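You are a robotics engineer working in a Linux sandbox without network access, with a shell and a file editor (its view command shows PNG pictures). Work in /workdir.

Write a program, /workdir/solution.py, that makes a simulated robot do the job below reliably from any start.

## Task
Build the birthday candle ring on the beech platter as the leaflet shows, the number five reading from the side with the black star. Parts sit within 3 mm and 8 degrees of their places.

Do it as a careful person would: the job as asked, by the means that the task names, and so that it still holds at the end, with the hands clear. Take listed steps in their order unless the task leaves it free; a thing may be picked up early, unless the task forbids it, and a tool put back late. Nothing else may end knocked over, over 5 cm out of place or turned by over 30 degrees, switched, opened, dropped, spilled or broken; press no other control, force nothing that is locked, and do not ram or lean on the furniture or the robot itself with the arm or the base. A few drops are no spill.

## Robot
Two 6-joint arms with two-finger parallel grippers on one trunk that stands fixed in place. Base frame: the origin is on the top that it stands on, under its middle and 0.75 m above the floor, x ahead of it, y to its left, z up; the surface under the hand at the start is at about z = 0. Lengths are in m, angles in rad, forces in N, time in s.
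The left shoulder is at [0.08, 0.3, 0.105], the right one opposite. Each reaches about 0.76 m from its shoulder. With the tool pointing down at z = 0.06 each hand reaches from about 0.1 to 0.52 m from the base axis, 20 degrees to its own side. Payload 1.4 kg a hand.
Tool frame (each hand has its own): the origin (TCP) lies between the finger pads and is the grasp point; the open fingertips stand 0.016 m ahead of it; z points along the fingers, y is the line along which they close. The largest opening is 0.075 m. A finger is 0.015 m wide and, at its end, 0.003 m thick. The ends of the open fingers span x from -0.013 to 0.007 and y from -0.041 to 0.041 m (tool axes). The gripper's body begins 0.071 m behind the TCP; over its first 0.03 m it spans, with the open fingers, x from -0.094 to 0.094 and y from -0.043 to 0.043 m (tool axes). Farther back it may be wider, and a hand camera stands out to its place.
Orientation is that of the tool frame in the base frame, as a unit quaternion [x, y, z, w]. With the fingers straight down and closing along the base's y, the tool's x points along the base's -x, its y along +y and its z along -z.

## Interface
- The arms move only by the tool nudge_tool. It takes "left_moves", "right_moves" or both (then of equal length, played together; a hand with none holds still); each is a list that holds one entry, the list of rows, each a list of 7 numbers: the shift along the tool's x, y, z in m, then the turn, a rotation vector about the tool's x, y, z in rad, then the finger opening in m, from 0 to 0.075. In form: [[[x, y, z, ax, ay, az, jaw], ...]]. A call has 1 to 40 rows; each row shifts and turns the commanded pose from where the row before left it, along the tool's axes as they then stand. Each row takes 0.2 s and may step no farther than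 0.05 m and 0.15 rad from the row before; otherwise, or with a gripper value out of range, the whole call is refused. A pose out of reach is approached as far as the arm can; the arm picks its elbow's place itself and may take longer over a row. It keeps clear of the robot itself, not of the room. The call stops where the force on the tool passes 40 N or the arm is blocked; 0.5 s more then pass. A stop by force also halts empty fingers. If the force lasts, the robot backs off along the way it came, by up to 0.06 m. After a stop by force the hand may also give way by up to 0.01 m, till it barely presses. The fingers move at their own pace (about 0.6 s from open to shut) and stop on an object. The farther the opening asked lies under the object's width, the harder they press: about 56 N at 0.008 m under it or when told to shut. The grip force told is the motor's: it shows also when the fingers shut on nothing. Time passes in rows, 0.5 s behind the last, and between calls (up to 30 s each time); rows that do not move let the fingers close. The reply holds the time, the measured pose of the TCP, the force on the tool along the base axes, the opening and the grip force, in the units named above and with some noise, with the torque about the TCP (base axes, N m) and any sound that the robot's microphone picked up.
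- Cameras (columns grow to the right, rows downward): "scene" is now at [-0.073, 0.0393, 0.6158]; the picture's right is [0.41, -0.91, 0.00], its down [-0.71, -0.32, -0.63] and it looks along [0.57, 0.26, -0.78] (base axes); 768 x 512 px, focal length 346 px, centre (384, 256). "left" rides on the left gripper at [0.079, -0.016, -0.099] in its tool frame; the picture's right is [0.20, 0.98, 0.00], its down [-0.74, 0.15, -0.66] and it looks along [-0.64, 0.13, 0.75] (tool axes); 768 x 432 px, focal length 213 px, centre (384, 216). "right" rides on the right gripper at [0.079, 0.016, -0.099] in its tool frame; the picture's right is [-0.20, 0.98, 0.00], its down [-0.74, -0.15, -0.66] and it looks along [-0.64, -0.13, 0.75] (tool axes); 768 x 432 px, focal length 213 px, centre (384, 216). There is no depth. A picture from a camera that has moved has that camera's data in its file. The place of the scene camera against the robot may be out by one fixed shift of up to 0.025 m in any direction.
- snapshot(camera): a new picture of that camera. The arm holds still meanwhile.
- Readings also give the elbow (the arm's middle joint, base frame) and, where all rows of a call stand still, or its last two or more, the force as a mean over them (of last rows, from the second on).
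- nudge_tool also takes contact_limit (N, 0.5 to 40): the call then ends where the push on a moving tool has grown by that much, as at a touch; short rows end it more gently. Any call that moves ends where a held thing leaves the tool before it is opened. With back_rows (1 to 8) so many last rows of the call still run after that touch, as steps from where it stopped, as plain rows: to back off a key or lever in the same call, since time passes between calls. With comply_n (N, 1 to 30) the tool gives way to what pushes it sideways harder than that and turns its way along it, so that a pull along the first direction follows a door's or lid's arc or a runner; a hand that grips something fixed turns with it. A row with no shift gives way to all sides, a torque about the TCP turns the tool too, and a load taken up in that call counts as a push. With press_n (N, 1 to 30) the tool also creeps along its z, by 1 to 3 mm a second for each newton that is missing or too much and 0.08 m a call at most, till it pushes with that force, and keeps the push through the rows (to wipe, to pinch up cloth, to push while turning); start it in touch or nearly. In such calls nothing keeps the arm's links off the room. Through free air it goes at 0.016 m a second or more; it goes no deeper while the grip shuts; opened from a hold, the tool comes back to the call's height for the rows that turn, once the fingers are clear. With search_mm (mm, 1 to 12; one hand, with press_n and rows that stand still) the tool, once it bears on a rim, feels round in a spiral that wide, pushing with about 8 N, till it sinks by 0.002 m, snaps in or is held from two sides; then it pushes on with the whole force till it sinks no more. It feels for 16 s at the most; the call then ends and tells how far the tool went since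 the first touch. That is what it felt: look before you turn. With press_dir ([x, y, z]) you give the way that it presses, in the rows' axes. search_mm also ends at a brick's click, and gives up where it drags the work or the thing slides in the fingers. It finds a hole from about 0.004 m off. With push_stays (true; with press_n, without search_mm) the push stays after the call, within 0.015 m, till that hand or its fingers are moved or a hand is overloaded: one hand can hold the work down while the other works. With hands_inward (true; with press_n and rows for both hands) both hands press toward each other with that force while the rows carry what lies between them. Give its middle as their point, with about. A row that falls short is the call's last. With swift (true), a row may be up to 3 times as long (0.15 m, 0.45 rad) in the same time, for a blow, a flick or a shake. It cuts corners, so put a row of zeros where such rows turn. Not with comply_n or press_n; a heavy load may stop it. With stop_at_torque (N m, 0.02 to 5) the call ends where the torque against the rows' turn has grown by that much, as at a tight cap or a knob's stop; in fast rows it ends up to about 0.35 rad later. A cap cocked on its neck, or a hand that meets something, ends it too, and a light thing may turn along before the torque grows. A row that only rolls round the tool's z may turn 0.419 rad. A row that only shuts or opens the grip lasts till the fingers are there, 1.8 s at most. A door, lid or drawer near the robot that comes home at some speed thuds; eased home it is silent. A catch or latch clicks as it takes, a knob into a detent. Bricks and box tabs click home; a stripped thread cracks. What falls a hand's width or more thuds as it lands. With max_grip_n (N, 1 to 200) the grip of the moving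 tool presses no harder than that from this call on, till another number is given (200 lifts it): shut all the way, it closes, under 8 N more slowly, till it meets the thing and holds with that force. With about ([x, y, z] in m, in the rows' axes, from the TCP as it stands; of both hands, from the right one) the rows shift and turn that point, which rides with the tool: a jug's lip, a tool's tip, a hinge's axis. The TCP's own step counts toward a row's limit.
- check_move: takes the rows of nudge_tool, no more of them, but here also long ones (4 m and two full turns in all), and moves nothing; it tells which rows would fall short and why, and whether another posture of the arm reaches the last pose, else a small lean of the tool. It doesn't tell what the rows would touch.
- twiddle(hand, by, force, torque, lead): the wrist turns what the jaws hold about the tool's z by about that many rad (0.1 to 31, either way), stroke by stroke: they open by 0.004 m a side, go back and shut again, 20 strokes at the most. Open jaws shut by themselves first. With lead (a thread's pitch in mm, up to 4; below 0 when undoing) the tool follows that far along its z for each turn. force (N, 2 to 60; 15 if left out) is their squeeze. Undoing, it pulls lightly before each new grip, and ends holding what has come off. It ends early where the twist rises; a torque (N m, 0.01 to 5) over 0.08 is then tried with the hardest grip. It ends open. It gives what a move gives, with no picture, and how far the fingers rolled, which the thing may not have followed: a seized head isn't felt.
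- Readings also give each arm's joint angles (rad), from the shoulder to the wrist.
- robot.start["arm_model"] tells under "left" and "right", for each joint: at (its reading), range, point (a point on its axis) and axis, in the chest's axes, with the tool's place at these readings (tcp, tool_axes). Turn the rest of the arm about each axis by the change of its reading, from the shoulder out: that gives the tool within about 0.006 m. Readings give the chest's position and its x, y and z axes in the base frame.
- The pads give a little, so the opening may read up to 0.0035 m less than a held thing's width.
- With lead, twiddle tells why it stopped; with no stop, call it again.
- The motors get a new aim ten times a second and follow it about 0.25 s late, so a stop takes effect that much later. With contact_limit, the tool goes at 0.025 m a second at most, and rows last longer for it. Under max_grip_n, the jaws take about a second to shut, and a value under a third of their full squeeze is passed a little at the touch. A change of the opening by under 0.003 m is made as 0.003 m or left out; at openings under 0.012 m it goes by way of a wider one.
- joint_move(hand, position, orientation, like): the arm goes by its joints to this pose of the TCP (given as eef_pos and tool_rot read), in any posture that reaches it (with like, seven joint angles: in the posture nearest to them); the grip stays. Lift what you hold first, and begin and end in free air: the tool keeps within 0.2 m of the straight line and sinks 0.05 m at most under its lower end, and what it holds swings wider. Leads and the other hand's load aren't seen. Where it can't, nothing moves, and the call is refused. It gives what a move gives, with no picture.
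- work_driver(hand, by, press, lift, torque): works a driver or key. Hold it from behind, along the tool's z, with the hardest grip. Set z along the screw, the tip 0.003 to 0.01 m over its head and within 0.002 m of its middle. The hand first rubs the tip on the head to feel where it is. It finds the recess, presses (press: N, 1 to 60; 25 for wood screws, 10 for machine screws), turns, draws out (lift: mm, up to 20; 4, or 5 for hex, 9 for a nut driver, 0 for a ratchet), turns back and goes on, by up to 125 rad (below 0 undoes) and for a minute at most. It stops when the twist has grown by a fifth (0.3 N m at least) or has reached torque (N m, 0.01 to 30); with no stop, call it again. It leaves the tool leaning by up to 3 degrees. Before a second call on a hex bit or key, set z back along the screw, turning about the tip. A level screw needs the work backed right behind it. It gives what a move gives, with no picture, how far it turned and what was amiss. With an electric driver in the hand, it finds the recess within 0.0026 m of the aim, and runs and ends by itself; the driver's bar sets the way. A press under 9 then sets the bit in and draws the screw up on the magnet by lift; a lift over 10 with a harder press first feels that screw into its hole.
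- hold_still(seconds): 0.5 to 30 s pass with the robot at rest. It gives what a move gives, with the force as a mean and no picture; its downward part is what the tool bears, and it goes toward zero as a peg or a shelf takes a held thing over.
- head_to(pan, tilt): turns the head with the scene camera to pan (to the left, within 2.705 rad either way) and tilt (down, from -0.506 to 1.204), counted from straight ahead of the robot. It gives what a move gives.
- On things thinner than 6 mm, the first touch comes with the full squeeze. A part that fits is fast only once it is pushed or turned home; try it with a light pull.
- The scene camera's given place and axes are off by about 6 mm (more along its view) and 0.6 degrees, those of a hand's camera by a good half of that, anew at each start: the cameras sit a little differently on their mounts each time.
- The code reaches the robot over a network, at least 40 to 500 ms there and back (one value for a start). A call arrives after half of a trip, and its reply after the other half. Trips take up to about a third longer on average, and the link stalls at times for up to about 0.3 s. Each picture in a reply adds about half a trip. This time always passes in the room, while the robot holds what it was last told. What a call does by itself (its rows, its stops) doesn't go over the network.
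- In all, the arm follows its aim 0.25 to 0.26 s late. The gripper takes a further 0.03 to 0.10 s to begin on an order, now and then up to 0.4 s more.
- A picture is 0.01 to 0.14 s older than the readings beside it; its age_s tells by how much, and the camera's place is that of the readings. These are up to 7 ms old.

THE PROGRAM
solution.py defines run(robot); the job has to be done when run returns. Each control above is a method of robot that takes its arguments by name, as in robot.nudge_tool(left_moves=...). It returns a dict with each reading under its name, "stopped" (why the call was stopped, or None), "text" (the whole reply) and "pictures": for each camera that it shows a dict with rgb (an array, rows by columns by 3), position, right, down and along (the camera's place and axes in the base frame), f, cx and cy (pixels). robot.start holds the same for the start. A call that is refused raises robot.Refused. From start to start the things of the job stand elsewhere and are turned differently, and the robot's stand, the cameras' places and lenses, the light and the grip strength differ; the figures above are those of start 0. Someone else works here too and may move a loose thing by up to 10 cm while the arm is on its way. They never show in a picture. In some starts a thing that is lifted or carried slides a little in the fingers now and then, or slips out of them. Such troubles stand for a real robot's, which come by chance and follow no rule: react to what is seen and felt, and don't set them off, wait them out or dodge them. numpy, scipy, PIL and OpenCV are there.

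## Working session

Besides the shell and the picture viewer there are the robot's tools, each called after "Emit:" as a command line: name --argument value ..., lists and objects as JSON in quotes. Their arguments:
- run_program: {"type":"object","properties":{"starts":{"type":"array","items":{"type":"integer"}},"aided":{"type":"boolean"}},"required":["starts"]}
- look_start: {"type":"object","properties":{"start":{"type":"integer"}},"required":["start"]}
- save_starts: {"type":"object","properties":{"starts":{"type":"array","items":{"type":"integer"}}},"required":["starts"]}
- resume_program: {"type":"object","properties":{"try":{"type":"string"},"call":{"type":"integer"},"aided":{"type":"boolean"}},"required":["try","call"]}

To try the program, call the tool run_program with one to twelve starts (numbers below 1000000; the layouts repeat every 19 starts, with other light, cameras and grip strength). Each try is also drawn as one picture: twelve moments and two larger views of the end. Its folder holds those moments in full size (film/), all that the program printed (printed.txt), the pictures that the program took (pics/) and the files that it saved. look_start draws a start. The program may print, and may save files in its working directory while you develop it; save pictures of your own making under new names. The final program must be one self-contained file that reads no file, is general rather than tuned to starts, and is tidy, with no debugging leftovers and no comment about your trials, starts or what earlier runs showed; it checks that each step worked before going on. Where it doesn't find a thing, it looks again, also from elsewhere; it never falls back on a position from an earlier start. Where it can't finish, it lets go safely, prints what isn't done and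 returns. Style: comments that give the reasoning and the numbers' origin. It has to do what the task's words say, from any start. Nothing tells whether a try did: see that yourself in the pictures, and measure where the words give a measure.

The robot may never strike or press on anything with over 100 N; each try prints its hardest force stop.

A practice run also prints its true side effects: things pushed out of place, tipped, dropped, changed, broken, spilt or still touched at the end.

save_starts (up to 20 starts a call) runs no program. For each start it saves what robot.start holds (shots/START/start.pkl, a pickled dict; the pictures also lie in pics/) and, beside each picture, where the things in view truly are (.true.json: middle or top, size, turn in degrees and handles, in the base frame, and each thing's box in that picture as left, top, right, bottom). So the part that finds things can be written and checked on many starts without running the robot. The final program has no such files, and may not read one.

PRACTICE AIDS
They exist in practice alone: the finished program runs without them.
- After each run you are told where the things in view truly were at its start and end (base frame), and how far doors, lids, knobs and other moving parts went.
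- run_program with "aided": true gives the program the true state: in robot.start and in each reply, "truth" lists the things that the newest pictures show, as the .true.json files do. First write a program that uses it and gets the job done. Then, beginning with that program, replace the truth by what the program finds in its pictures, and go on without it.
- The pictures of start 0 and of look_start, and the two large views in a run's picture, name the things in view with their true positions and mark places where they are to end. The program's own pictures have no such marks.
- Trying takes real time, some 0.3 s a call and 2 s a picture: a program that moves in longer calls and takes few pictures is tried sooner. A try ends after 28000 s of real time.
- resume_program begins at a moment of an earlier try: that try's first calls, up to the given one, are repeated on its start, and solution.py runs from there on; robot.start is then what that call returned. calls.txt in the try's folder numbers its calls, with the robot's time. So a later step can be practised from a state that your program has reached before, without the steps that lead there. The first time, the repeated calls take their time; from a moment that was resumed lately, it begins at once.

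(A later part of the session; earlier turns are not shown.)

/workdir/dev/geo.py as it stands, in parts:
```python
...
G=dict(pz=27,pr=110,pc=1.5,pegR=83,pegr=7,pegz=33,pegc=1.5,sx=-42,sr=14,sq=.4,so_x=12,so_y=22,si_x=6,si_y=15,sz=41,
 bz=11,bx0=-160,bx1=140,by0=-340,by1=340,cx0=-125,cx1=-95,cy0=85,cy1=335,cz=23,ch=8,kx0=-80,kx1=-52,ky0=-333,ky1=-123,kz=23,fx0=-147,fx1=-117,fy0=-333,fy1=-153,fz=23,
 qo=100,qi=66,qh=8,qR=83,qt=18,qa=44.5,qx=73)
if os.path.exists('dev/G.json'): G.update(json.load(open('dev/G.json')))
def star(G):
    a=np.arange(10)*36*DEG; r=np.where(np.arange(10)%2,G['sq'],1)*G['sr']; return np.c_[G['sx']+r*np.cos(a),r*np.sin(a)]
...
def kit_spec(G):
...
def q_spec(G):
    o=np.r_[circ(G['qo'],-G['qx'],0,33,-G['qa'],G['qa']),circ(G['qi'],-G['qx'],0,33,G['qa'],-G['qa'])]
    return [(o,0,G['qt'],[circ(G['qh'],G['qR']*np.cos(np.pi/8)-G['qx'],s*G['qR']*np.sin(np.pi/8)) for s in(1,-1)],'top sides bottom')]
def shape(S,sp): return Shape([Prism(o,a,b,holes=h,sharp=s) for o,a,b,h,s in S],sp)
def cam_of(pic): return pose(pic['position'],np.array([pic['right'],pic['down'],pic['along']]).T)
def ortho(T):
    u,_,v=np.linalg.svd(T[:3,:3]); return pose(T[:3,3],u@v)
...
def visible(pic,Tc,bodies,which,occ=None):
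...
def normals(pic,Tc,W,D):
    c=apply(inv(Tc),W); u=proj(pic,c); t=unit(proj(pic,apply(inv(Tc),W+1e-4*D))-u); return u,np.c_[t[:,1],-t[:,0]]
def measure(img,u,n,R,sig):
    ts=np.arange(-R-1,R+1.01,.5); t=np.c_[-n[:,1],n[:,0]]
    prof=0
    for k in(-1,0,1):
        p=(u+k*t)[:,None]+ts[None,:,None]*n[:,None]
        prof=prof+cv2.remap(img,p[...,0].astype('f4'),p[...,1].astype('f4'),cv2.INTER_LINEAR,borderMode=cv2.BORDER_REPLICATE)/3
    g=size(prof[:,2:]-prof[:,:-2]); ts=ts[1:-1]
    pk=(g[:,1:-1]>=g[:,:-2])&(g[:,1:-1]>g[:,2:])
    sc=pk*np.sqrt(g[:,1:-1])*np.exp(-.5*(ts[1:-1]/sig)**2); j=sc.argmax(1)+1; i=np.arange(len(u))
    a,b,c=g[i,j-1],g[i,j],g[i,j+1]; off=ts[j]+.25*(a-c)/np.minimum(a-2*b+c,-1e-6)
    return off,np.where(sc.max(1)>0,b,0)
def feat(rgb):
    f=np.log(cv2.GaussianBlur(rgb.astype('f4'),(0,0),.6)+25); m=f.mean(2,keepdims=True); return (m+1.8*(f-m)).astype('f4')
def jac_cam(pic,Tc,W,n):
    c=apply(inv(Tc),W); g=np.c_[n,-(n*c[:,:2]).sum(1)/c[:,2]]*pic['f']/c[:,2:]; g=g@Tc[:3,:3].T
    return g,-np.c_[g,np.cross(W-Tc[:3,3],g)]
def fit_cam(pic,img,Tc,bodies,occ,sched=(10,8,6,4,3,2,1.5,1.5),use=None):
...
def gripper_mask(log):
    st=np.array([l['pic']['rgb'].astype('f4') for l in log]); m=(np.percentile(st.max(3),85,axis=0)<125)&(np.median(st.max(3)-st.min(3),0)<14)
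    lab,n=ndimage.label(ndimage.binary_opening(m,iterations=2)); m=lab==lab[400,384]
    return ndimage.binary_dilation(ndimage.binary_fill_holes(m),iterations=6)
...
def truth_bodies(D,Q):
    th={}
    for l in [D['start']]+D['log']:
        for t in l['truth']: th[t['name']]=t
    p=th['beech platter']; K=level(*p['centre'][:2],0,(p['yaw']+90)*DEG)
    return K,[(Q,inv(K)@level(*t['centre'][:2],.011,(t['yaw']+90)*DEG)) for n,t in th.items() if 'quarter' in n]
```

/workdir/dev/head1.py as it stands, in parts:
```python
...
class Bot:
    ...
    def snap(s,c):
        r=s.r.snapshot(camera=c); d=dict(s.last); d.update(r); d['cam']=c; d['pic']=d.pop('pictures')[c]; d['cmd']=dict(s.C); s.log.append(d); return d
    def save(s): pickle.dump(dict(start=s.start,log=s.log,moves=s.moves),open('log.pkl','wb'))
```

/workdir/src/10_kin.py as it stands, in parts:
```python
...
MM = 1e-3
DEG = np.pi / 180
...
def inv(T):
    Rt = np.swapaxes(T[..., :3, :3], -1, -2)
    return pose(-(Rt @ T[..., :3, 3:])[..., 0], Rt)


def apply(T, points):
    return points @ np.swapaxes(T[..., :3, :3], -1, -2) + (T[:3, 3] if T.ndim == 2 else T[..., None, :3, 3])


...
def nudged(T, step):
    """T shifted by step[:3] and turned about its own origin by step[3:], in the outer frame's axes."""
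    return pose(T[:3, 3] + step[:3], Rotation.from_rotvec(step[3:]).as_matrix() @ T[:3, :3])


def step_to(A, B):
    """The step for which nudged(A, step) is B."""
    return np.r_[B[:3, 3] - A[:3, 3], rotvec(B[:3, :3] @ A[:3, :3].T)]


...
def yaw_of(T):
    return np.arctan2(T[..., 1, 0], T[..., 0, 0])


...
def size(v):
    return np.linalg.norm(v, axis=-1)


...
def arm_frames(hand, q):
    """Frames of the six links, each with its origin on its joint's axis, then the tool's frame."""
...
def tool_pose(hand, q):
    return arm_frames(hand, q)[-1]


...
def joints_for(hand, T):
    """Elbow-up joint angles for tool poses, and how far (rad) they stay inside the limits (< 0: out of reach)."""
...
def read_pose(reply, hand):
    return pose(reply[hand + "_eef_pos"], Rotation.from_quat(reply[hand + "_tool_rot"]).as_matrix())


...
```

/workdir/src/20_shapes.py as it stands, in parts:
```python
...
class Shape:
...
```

View /workdir/v/005_start2.png

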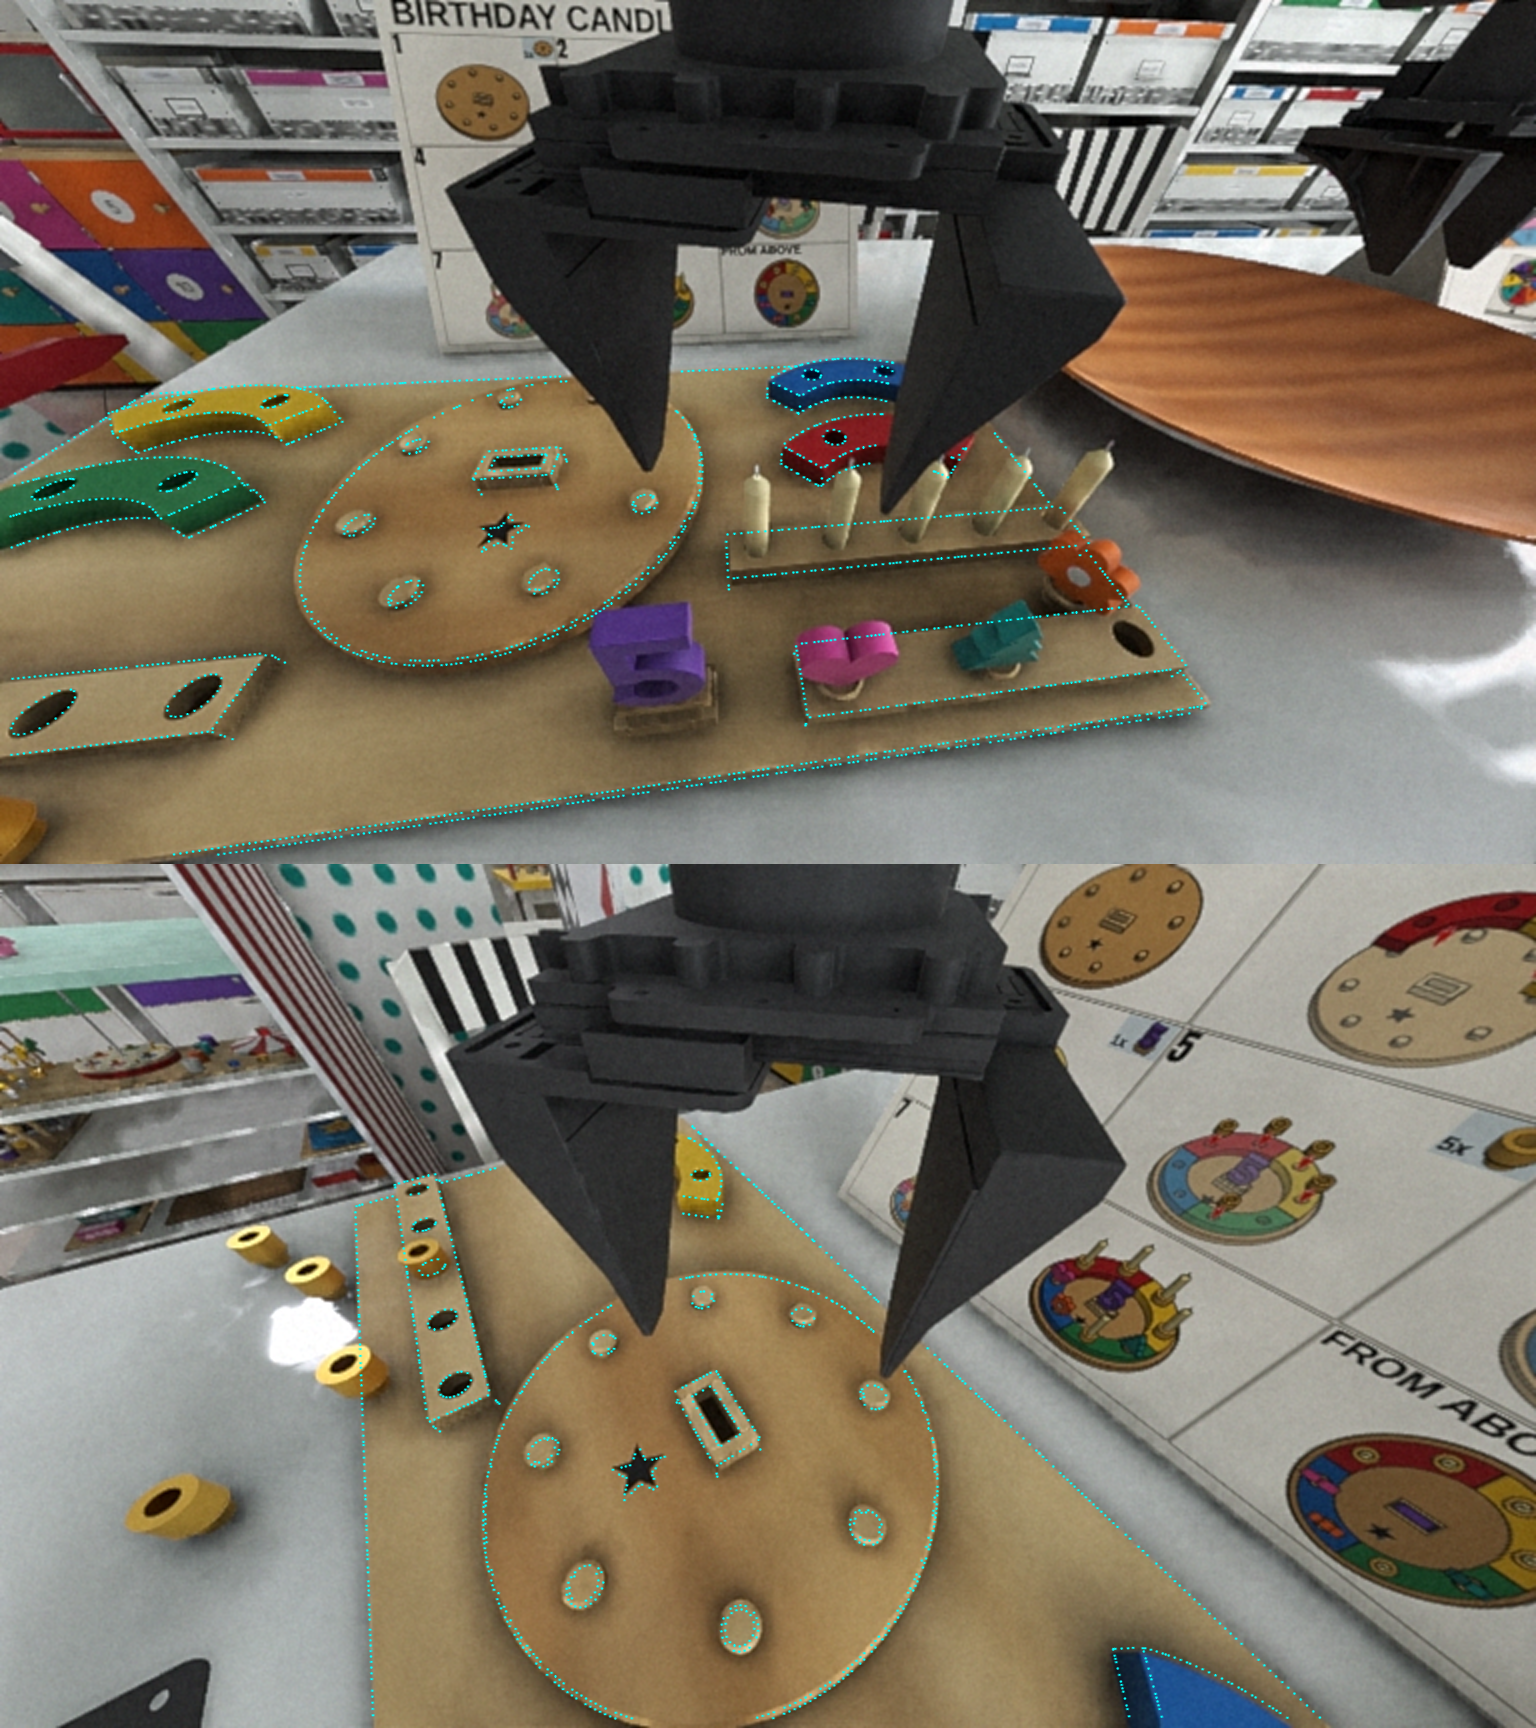

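```bash
cd /workdir; cat > dev/ba.py <<'E'
exec(open('/workdir/dev/geo.py').read())
runs=sys.argv[1:]
data={r:(pickle.load(open(f'runs/{r}/log.pkl','rb')),pickle.load(open(f'runs/{r}/cams.pkl','rb'))) for r in runs}
occs={r:gripper_mask(data[r][0]['log'][5:-1]) for r in runs}
keys=[k for k in G if k not in('bz','qx')]
def tag(spec,sp):
    # sample points tied to (prism, loop, segment, fraction, height fraction) so that they follow the parameters
    sh=shape(spec,sp); T=np.zeros((len(sh.points),3)); best=np.full(len(sh.points),9.)
    segs=[];
    for o,a,b,h,s in spec:
        for L in [o]+list(h): segs.append(np.c_[L,np.roll(L,-1,0),np.full(len(L),a),np.full(len(L),b)])
    S=np.vstack(segs); p=sh.points/MM
    d=S[:,2:4]-S[:,:2]; out=[]
    for q in np.array_split(p,20):
        f=np.clip(((q[:,None,:2]-S[:,:2])*d).sum(2)/(d*d).sum(1),0,1); hz=np.clip((q[:,None,2]-S[:,4])/(S[:,5]-S[:,4]),0,1)
        e=size(S[:,:2]+f[...,None]*d-q[:,None,:2])+abs(S[:,4]+hz*(S[:,5]-S[:,4])-q[:,None,2]); k=e.argmin(1); i=np.arange(len(q)); out.append(np.c_[k,f[i,k],hz[i,k]])
    return sh,np.vstack(out)
def pts(spec,t):
    S=np.vstack([np.c_[L,np.roll(L,-1,0),np.full(len(L),a),np.full(len(L),b)] for o,a,b,h,s in spec for L in [o]+list(h)])[t[:,0].astype(int)]
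    return np.c_[S[:,:2]+t[:,1:2]*(S[:,2:4]-S[:,:2]),S[:,4]+t[:,2]*(S[:,5]-S[:,4])]*MM
qp={}
for it,s in enumerate([4,3,3,2,2,1.5,1.5,1.2,1.2]):
    KS,kt=tag(kit_spec(G),.002); Q,qt=tag(q_spec(G),.001)
    dP=[np.stack([(pts(f({**G,k:G[k]+.01}),t)-pts(f(G),t))/.01 for k in keys],-1) for f,t in((kit_spec,kt),(q_spec,qt))]
    n=len(keys)+12*len(runs); H=np.eye(n)*.5; b=np.zeros(n); sc=[]
    for ri,r in enumerate(runs):
        D,res=data[r]; K,qs=truth_bodies(D,Q); qp.setdefault(r,[T for _,T in qs]); bodies=[(KS,np.eye(4))]+[(Q,T) for T in qp[r]]
        for i in res:
            pic=D['log'][i]['pic']; img=feat(pic['rgb']); Tc,q,_=fit_cam(pic,img,res[i][0],bodies,occs[r],(s,s,s)); res[i]=(Tc,q,_,res[i][3]); sc.append(q)
            Js=[];O=[];Wt=[]
            for bi,(sh,T) in enumerate(bodies):
                idx,W,Dd=visible(pic,Tc,bodies,bi,occs[r])
                if len(idx)<3: continue
                u,nn=normals(pic,Tc,W,Dd); off,g=measure(img,u,nn,int(2*s+1),s); gw,Jc=jac_cam(pic,Tc,W,nn)
                J=np.zeros((len(idx),n+6)); J[:,n:]=Jc; J[:,:len(keys)]=np.einsum('ij,ijk->ik',gw@T[:3,:3],dP[min(bi,1)][idx])
                if bi: c=len(keys)+12*ri+3*(bi-1); J[:,c:c+3]=np.c_[gw[:,:2]*MM,np.cross(W-T[:3,3],gw)[:,2]*DEG]
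                Js.append(J);O.append(off);Wt.append(np.clip((g-.04)/.15,0,1)/(1+(off/(s*.5))**2)**2)
            J=np.vstack(Js);O=np.concatenate(O);w=np.concatenate(Wt); A=(J.T*w)@J; g=J.T@(w*O); Ci=np.linalg.inv(A[n:,n:])
            H+=A[:n,:n]-A[:n,n:]@Ci@A[n:,:n]; b+=g[:n]-A[:n,n:]@Ci@g[n:]
    for k,v in dict(bx0=-160,bx1=140,by0=-340,by1=340).items():
        j=keys.index(k); H[j,j]+=30; b[j]+=30*(v-G[k])
    x=np.linalg.solve(H,b)*1.3
    for k,v in zip(keys,x): G[k]=float(G[k]+v)
    for ri,r in enumerate(runs):
        for bi in range(4): c=len(keys)+12*ri+3*bi; qp[r][bi]=nudged(qp[r][bi],np.r_[x[c:c+2]*MM,0,0,0,x[c+2]*DEG])
    print(it,np.mean(sc).round(3),np.min(sc).round(3),abs(x).max().round(2),flush=True)
print({k:round(v,2) for k,v in G.items()}); json.dump(G,open('dev/G.json','w'))
for r in runs: pickle.dump(data[r][1],open(f'runs/{r}/cams.pkl','wb')); pickle.dump(qp[r],open(f'runs/{r}/qp.pkl','wb')); print([(T[:2,3]*1e3,yaw_of(T)/DEG) for T in qp[r]])
E
time python3 dev/ba.py 005_start2 005_start9
```

```text
0 0.469 0.24 2.4
1 0.703 0.274 1.89
2 0.723 0.285 0.33
3 0.728 0.304 0.24
4 0.729 0.307 0.18
5 0.73 0.351 0.19
6 0.733 0.35 0.04
7 0.733 0.35 0.08
8 0.732 0.352 0.19
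{'pz': 27.41, 'pr': 110.15, 'pc': 0.2, 'pegR': 83.12, 'pegr': 8.03, 'pegz': 33.82, 'pegc': -0.03, 'sx': -41.31, 'sr': 11.93, 'sq': 0.41, 'so_x': 11.61, 'so_y': 21.59, 'si_x': 4.74, 'si_y': 14.96, 'sz': 40.88, 'bz': 11, 'bx0': -159.86, 'bx1': 139.15, 'by0': -339.88, 'by1': 339.53, 'cx0': -124.91, 'cx1': -95.12, 'cy0': 84.94, 'cy1': 334.83, 'cz': 21.29, 'ch': 7.77, 'kx0': -78.87, 'kx1': -53.31, 'ky0': -331.25, 'ky1': -125.34, 'kz': 26.74, 'fx0': -146.92, 'fx1': -117.38, 'fy0': -332.76, 'fy1': -153.34, 'fz': 20.85, 'qo': 99.87, 'qi': 66.31, 'qh': 7.44, 'qR': 83.64, 'qt': 16.93, 'qa': 44.34, 'qx': 73}
[(array([  12.18, -235.6 ]), np.float64(-0.12218245099569304)), (array([ 92.32, 235.97]), np.float64(0.10563777473258071)), (array([ 12.08, 236.05]), np.float64(0.029907758287214148)), (array([  92.28, -235.58]), np.float64(0.029236181466223102))]
[(array([  -9.02, -212.32]), np.float64(-6.469625201665815)), (array([ 92.32, 236.16]), np.float64(0.1565771999597942)), (array([ 11.98, 236.09]), np.float64(0.09679005799120212)), (array([ 104.25, -202.15]), np.float64(2.9990137085339987))]
real	0m50.588s
user	1m29.566s
sys	0m0.706s
```

```bash
cd /workdir; python3 - <<'E'
import re
s=open('dev/geo.py').read()
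s=s.replace("g=size(prof[:,2:]-prof[:,:-2]); ts=ts[1:-1]","g=size(prof[:,2:]-prof[:,:-2]); ts=ts[1:-1]; lv=prof.mean(2)[:,1:-1]+25")
s=s.replace("return off,np.where(sc.max(1)>0,b,0)","return off,np.where(sc.max(1)>0,b/lv[i,j],0)")
s=s.replace("f=np.log(cv2.GaussianBlur(rgb.astype('f4'),(0,0),.6)+25)","f=cv2.GaussianBlur(rgb.astype('f4'),(0,0),.6)")
open('dev/geo.py','w').write(s)
import json; G=json.load(open('dev/G.json')); G['pegc']=1.5; G['pegz']=35; G['pc']=1.5; json.dump(G,open('dev/G.json','w'))
E
python3 dev/ba.py 005_start2 005_start9 | tail -4
cat > dev/err.py <<'E'
exec(open('/workdir/dev/geo.py').read())
from scipy.optimize import least_squares
for r in sys.argv[1:]:
    D=pickle.load(open(f'runs/{r}/log.pkl','rb')); res=pickle.load(open(f'runs/{r}/cams.pkl','rb')); K,_=truth_bodies(D,None)
    ids=[i for i in res if res[i][1]>.55]; h='left'
    Tr=np.array([read_pose(D['log'][i],h) for i in ids]); q=joints_for(h,Tr)[0]; M=ortho(np.mean([inv(T)@cam_of(D['log'][i]['pic']) for T,i in zip(Tr,ids)],0))
    C=np.array([res[i][0] for i in ids]); qc=joints_for(h,np.array([D['log'][i]['cmd'][h] for i in ids]))[0]
    def grav(q):
        F=arm_frames(h,q); out=np.zeros(6)
        ms=[(1,1.4,(0,0,.13)),(2,1.0,(0,0,.13)),(3,.45,(0,0,-.05)),(4,.4,(0,0,0)),(5,.7,(0,0,-.07))]
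        for j,k in enumerate((2,1,1,1,0,2)):
            for l,m,c in ms:
                if l>=j: out[j]+=np.cross(apply(F[l],np.array(c,float))-F[j][:3,3],[0,0,-9.81*m])@F[j][:3,k]
        return out
    tau=np.array([grav(x) for x in q])
    for mode in ('off','off+grav','off+grav+sign','all'):
        def f(x,full=False):
            dq=x[:6]+(x[15:21]*tau if 'grav' in mode or mode=='all' else 0)+(x[21:27]*np.tanh(tau/.05) if 'sign' in mode or mode=='all' else 0)+(x[27:33]*(qc-q)/.005 if mode=='all' else 0)
            P=inv(nudged(K,np.r_[x[12:14],0,0,0,x[14]]))@tool_pose(h,q+dq)@nudged(M,x[6:12])
            e=np.array([step_to(a,b) for a,b in zip(P,C)])
            if full: return e
            return np.r_[(e/np.r_[[.0005]*3,[.002]*3]).ravel(),x/np.r_[[.05]*6,[.003]*3,[.005]*3,.0005,.0005,.006,[.02]*18]]
        x=least_squares(f,np.zeros(33),loss='soft_l1').x; e=f(x,1)
        print(r,mode,len(ids),'rms',e[:,:3].std(0)*1e3,e[:,3:].std(0)/DEG,'\n  off',x[:6]/DEG,'mount',x[6:9]*1e3,x[9:12]/DEG,'\n  grav',x[15:21]/DEG,'sign',x[21:27]/DEG,'dir',x[27:]/DEG)
    Tt=K@C@inv(M); dq=(joints_for(h,Tt)[0]-q)/DEG
    import matplotlib
E
sed -i '/import matplotlib/d' dev/err.py; python3 dev/err.py 005_start2 005_start9
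```

```text
8 0.759 0.359 0.25
{'pz': 27.5, 'pr': 110.06, 'pc': 0.26, 'pegR': 83.1, 'pegr': 7.93, 'pegz': 33.85, 'pegc': -0.07, 'sx': -41.3, 'sr': 12.46, 'sq': 0.42, 'so_x': 11.47, 'so_y': 21.5, 'si_x': 5.12, 'si_y': 15.19, 'sz': 40.95, 'bz': 11, 'bx0': -159.82, 'bx1': 139.22, 'by0': -339.67, 'by1': 339.47, 'cx0': -124.82, 'cx1': -95.27, 'cy0': 85.09, 'cy1': 334.74, 'cz': 21.3, 'ch': 8.17, 'kx0': -78.77, 'kx1': -53.36, 'ky0': -331.01, 'ky1': -125.43, 'kz': 26.82, 'fx0': -146.84, 'fx1': -117.44, 'fy0': -332.64, 'fy1': -153.47, 'fz': 20.92, 'qo': 99.95, 'qi': 66.13, 'qh': 7.86, 'qR': 83.26, 'qt': 17.42, 'qa': 44.41, 'qx': 73}
[(array([  12.09, -235.43]), np.float64(-0.01321362479021432)), (array([ 92.3 , 235.71]), np.float64(0.15177167331120814)), (array([ 12.08, 235.66]), np.float64(-0.0255085681602897)), (array([  92.21, -235.39]), np.float64(0.018024039506946463))]
[(array([  -8.95, -212.25]), np.float64(-6.370677428901751)), (array([ 92.21, 235.69]), np.float64(0.1529350535877194)), (array([ 12.01, 235.66]), np.float64(0.046242461245319125)), (array([ 104.26, -201.89]), np.float64(3.0550809351247485))]
005_start2 off 38 rms [0.5  0.43 0.58] [0.26 0.16 0.13] 
  off [ 1.01 -0.11  0.1  -1.5  -0.71  4.55] mount [ 0.31 -0.77 -1.76] [ 0.17 -0.18 -0.01] 
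  grav [0. 0. 0. 0. 0. 0.] sign [0. 0. 0. 0. 0. 0.] dir [0. 0. 0. 0. 0. 0.]
005_start2 off+grav 38 rms [0.27 0.38 0.62] [0.23 0.1  0.12] 
  off [ 1.03 -0.47 -1.12 -1.17 -0.68  4.53] mount [ 0.32 -0.82 -0.11] [ 0.18 -0.17 -0.01] 
  grav [0.   0.06 0.18 0.52 1.49 0.  ] sign [0. 0. 0. 0. 0. 0.] dir [0. 0. 0. 0. 0. 0.]
005_start2 off+grav+sign 38 rms [0.26 0.37 0.63] [0.23 0.1  0.12] 
  off [ 1.03 -0.4  -1.05 -1.16 -0.69  4.53] mount [ 0.34 -0.82 -0.08] [ 0.18 -0.17 -0.01] 
  grav [0.   0.06 0.19 0.32 0.71 0.  ] sign [-0.   -0.06 -0.16  0.06  0.1   0.  ] dir [0. 0. 0. 0. 0. 0.]
005_start2 all 38 rms [0.25 0.37 0.62] [0.23 0.11 0.13] 
  off [ 1.02 -0.4  -1.1  -1.17 -0.64  4.53] mount [ 0.35 -0.82 -0.13] [ 0.17 -0.17 -0.01] 
  grav [ 0.    0.06  0.2   0.31  0.98 -0.  ] sign [-0.   -0.06 -0.17  0.06  0.1  -0.  ] dir [ 0.   -0.01  0.01  0.    0.06  0.  ]
005_start9 off 37 rms [0.67 0.49 0.51] [0.23 0.15 0.13] 
  off [ 0.3   0.04  0.88  2.96 -0.6  -0.81] mount [ 1.69  0.22 -0.94] [ 0.2  -0.11 -0.  ] 
  grav [0. 0. 0. 0. 0. 0.] sign [0. 0. 0. 0. 0. 0.] dir [0. 0. 0. 0. 0. 0.]
005_start9 off+grav 37 rms [0.43 0.42 0.49] [0.22 0.12 0.13] 
  off [ 0.31 -0.16  0.15  3.14 -0.57 -0.8 ] mount [1.65 0.12 0.17] [ 0.23 -0.1   0.  ] 
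  grav [0.   0.03 0.1  0.8  0.78 0.  ] sign [0. 0. 0. 0. 0. 0.] dir [0. 0. 0. 0. 0. 0.]
005_start9 off+grav+sign 37 rms [0.41 0.4  0.51] [0.22 0.11 0.13] 
  off [ 0.31 -0.15  0.08  3.14 -0.58 -0.8 ] mount [1.66 0.14 0.16] [ 0.22 -0.1   0.  ] 
  grav [-0.    0.03  0.11  0.43  1.01 -0.  ] sign [-0.   -0.02  0.01  0.1  -0.03  0.  ] dir [0. 0. 0. 0. 0. 0.]
005_start9 all 37 rms [0.4  0.39 0.52] [0.22 0.12 0.12] 
  off [ 0.31 -0.14  0.11  3.14 -0.61 -0.82] mount [1.68 0.12 0.15] [ 0.22 -0.1   0.  ] 
  grav [-0.    0.03  0.1   0.39  0.74 -0.  ] sign [ 0.   -0.02  0.02  0.11 -0.03  0.  ] dir [ 0.    0.03  0.02 -0.   -0.04 -0.01]
```

```bash
cd /workdir
cat > /tmp/a.py <<'E'
exec(open('/workdir/dev/geo.py').read())
import glob
for r in ('005_start2','005_start9'):
    D=pickle.load(open(f'runs/{r}/log.pkl','rb')); res=pickle.load(open(f'runs/{r}/cams.pkl','rb')); K,_=truth_bodies(D,None)
    th={}
    for l in D['log']:
        for t in l['truth']: th[t['name']]=t
    print({k:(v['centre'],v['size'],v['yaw']) for k,v in th.items() if 'quarter' not in k and 'candle' not in k})
    for i in res:
        if res[i][0][1,3]<0: print(i,res[i][0][:3,3]*1e3,end=';')
    print()
E
python3 /tmp/a.py
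cat src/10_kin.py dev/head1.py > solution.py; cat >> solution.py <<'E'
def run(robot):
    import io,contextlib
    with contextlib.redirect_stdout(open('out.txt','w')): go(robot)
def go(robot):
    b=Bot(robot); L='left'; R='right'
    # hands looking at each other
    b.snap(L); b.snap(R)
    for jaw in (.05,.025,.0,.075): b.go(R,b.C[R],jaw=jaw,still=4)
    b.go(L,P([.3,.15,.17],-30,10),snap=False)
    for B in [P([.3,-.1,.17],30,10),P([.25,-.1,.15],60,20),P([.3,-.05,.15],10,20),P([.22,-.18,.14],20,20),P([.2,-.1,.14],-20,0,0),P([.2,-.2,.14],-10,10),
              P([.21,-.05,.125],0,30),P([.21,-.12,.115],0,30),P([.21,-.2,.115],0,30),P([.21,-.27,.115],0,20),P([.19,-.04,.12],20,40),P([.19,-.12,.11],20,40),P([.17,-.2,.11],10,35),
              P([.13,-.12,.06],20,30),P([.13,-.04,.07],20,30),P([.135,-.2,.07],10,10),P([.14,-.24,.08],-10,0),P([.14,-.1,.12],60,0),P([.17,-.12,.11],90,20),P([.17,-.02,.11],90,20),P([.15,-.1,.12],150,0),P([.15,-.0,.12],170,0)]:
        b.go(R,B)
    b.go(R,P([.2,-.1,.17],60,20),snap=False)
    b.go(R,P([.27,.0,.2],80,45))
    for B in [P([.25,.2,.15],0,0),P([.25,.2,.15],-90,0),P([.25,.2,.15],70,0),P([.25,.2,.15],-45,0),P([.3,.2,.15],-10,30)]:
        b.go(L,B); b.snap(R); b.snap('scene')
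    b.go(L,P([.25,.2,.15],0,0),jaw=0,still=3); b.snap(R)
    b.go(L,P([.25,.2,.15],-90,0),jaw=0); b.snap(R)
    b.save()
E
```

```text
{'beech platter': ([0.315, 0.366, 0.026], [0.22, 0.22, 0.03], -89.0), 'heart figure': ([0.188, 0.193, 0.034], [0.04, 0.022, 0.047], -89.0), 'tree figure': ([0.189, 0.12, 0.038], [0.038, 0.022, 0.053], -89.0)}
0 [ -0.36 -91.72 231.4 ];4 [ -0.36 -91.62 231.39];5 [ -0.45 -99.84 236.72];6 [-112.16   -7.13  213.09];7 [ 23.5  -72.43 244.35];10 [-142.08  -20.88  232.1 ];11 [ -42.56 -230.94  214.71];13 [-199.64 -125.98  228.25];15 [-70.22 -65.77 244.98];16 [-31.96 -90.33 236.03];17 [-153.47   -5.83  241.82];19 [-163.28 -287.43  258.93];20 [-158.09   -9.37  215.98];21 [-171.18  -76.09  176.89];22 [-178.91  -89.47  253.29];25 [ -97.32 -184.72  193.09];28 [-120.9  -288.2   219.64];29 [-91.41 -85.27 218.47];32 [ 29.36 -62.16 254.55];33 [ -97.24 -207.85  232.59];34 [-85.91  -3.42 247.29];35 [-221.98 -227.79  227.82];36 [ 49.25 -21.17 211.38];39 [ -99.08 -220.03  226.04];
{'beech platter': ([0.306, 0.353, 0.026], [0.22, 0.22, 0.03], -89.0), 'heart figure': ([0.176, 0.181, 0.034], [0.04, 0.022, 0.047], -89.0)}
0 [ 18.09 -69.66 219.01];4 [ 17.86 -69.59 218.85];5 [-163.65  -57.68  235.05];6 [ 37.18 -96.66 237.58];7 [-108.34  -23.96  212.6 ];8 [-150.62  -86.93  232.53];9 [ 30.39 -76.43 245.53];11 [-211.01 -137.22  213.76];13 [-134.19  -18.67  237.97];15 [-175.55 -106.31  231.92];17 [-36.04 -54.12 251.46];18 [-24.66 -87.5  240.42];19 [-207.84 -141.55  226.87];21 [-143.77 -258.54  260.33];22 [-151.18   -9.85  222.12];23 [-168.38  -68.75  180.37];24 [-148.43  -71.97  262.29];27 [ -99.93 -181.03  185.94];31 [-113.16 -274.35  214.48];32 [-56.64  -8.35 240.77];33 [-93.34 -88.18 214.32];36 [ 33.72 -71.11 253.87];37 [ -79.08 -193.23  239.36];39 [-206.86 -205.93  225.53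];40 [ 53.01 -28.13 214.29];
```

Emit:
run_program --starts '[7]' --aided true

```text
start 7: the program ran to its end; ended at 124 s after 85 calls; force stops 0; side effects: none; picture: runs/006_start7/film.png
truly, at the start (base frame, m): beech platter middle [0.3, 0.045, 0.026], turned -90.0 degrees; red ring quarter middle [0.321, -0.157, 0.02], turned -106.0 degrees; yellow ring quarter middle [0.393, 0.28, 0.02], turned -90.0 degrees; green ring quarter middle [0.313, 0.28, 0.02], turned -90.0 degrees; blue ring quarter middle [0.429, -0.172, 0.02], turned -89.0 degrees; candle cup middle [0.111, 0.224, 0.012], turned -90.0 degrees; birthday candle middle [0.234, -0.095, 0.047], turned -90.0 degrees; birthday candle middle [0.234, -0.139, 0.047], turned -90.0 degrees; candle cup middle [0.116, 0.162, 0.013], turned -72.0 degrees; birthday candle middle [0.234, -0.183, 0.047], turned -90.0 degrees; candle cup middle [0.144, 0.282, 0.024], turned 141.0 degrees; birthday candle middle [0.234, -0.227, 0.047], turned -90.0 degrees; candle cup middle [0.472, -0.004, 0.012], turned 89.0 degrees; birthday candle middle [0.234, -0.271, 0.047], turned -90.0 degrees; heart figure middle [0.168, -0.125, 0.034], turned -90.0 degrees; tree figure middle [0.168, -0.198, 0.038], turned -90.0 degrees
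truly, at the end (base frame, m): beech platter middle [0.3, 0.045, 0.026], turned -90.0 degrees; red ring quarter middle [0.321, -0.157, 0.02], turned -106.0 degrees; yellow ring quarter middle [0.393, 0.28, 0.02], turned -90.0 degrees; green ring quarter middle [0.313, 0.28, 0.02], turned -90.0 degrees; blue ring quarter middle [0.429, -0.172, 0.02], turned -89.0 degrees; candle cup middle [0.111, 0.224, 0.012], turned -90.0 degrees; birthday candle middle [0.234, -0.095, 0.047], turned -90.0 degrees; candle cup middle [0.121, 0.376, 0.013], turned 36.0 degrees; birthday candle middle [0.234, -0.139, 0.047], turned -90.0 degrees; candle cup middle [0.116, 0.162, 0.013], turned -72.0 degrees; birthday candle middle [0.234, -0.183, 0.047], turned -90.0 degrees; candle cup middle [0.144, 0.282, 0.024], turned 141.0 degrees; birthday candle middle [0.234, -0.227, 0.047], turned -90.0 degrees; candle cup middle [0.472, -0.004, 0.012], turned 89.0 degrees; birthday candle middle [0.234, -0.271, 0.047], turned -90.0 degrees; heart figure middle [0.168, -0.125, 0.034], turned -90.0 degrees
```

```bash
cd /workdir; grep -n -E "unreach|RESYNC" runs/006_start7/out.txt | cut -c1-150; cat > /tmp/a.py <<'E'
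exec(open('/workdir/dev/geo.py').read())
KS=shape(kit_spec(G),.002); Q=shape(q_spec(G),.001)
rng=np.random.default_rng(0)
run='006_start7'
D=pickle.load(open(f'runs/{run}/log.pkl','rb')); K,qs=truth_bodies(D,Q); bodies=[(KS,np.eye(4))]+qs
print([(i,l['cam'][0]) for i,l in enumerate(D['log'])])
occ=gripper_mask([l for l in D['log'][6:] if l['cam']=='right']); occL=gripper_mask([l for l in D['log'][6:] if l['cam']=='left']); res={}
for i,l in enumerate(D['log']):
    if l['cam']=='scene' or i in(2,3,4): continue
    pic=l['pic']; img=feat(pic['rgb']); T0=ortho(inv(K)@cam_of(pic)); best=(None,0,0)
    for k in range(12):
        good=sorted([v for j,v in res.items() if D['log'][j]['cam']==l['cam']],key=lambda r:-r[1])[:8]
        if good and k<4: g=good[rng.integers(len(good))]; T=T0@inv(g[3])@g[0]
        else: T=nudged(T0,rng.normal(size=6)*np.r_[[.004]*3,[.035]*3])
        r=fit_cam(pic,img,T,bodies,occ if l['cam']=='right' else occL)
        if r[1]>best[1]: best=r
        if k>=1 and best[1]>.55: break
    res[i]=(*best,T0); print(i,round(best[1],2),end='; ')
pickle.dump(res,open(f'runs/{run}/cams.pkl','wb'))
ids=[i for i in range(12,24)]
cv2.imwrite('v/a.png',np.vstack([np.hstack([cv2.putText(cv2.resize(D['log'][i]['pic']['rgb'][::-1,::-1],(512,288)),str(i),(5,20),0,.6,(255,0,0),2) for i in ids[j:j+3]]) for j in range(0,12,3)])[...,::-1])
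ids=[i for i in range(27,len(D['log'])) if D['log'][i]['cam']=='right'][-8:]
cv2.imwrite('v/b.png',np.vstack([np.hstack([cv2.putText(np.ascontiguousarray((255*(D['log'][i]['pic']['rgb'][::-1,::-1]/255)**.6).astype('u1')),str(i),(5,20),0,.6,(255,0,0),2) for i in ids[j:j+2]]) for j in range(0,8,2)])[...,::-1])
E
python3 /tmp/a.py
```

```text
30:RESYNC time_s: 85.0
[(0, 'l'), (1, 'r'), (2, 'r'), (3, 'r'), (4, 'r'), (5, 'r'), (6, 'r'), (7, 'r'), (8, 'r'), (9, 'r'), (10, 'r'), (11, 'r'), (12, 'r'), (13, 'r'), (14, 'r'), (15, 'r'), (16, 'r'), (17, 'r'), (18, 'r'), (19, 'r'), (20, 'r'), (21, 'r'), (22, 'r'), (23, 'r'), (24, 'r'), (25, 'r'), (26, 'r'), (27, 'r'), (28, 'r'), (29, 'l'), (30, 'r'), (31, 's'), (32, 'l'), (33, 'r'), (34, 's'), (35, 'l'), (36, 'r'), (37, 's'), (38, 'l'), (39, 'r'), (40, 's'), (41, 'l'), (42, 'r'), (43, 's'), (44, 'l'), (45, 'r'), (46, 'l'), (47, 'r')]
0 0.77; 1 0.77; 5 0.84; 6 0.8; 7 0.82; 8 0.75; 9 0.72; 10 0.74; 11 0.68; 12 0.68; 13 0.63; 14 0.62; 15 0.67; 16 0.65; 17 0.61; 18 0.62; 19 0.56; 20 0.55; 21 0.61; 22 0.55; 23 0.72; 24 0.77; 25 0.71; 26 0.75; 27 0.73; 28 0.79; 29 0.74; 30 0.79; 32 0.71; 33 0.79; 35 0.71; 36 0.79; 38 0.65; 39 0.79; 41 0.76; 42 0.79; 44 0.75; 45 0.79; 46 0.64; 47 0.79; 
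```

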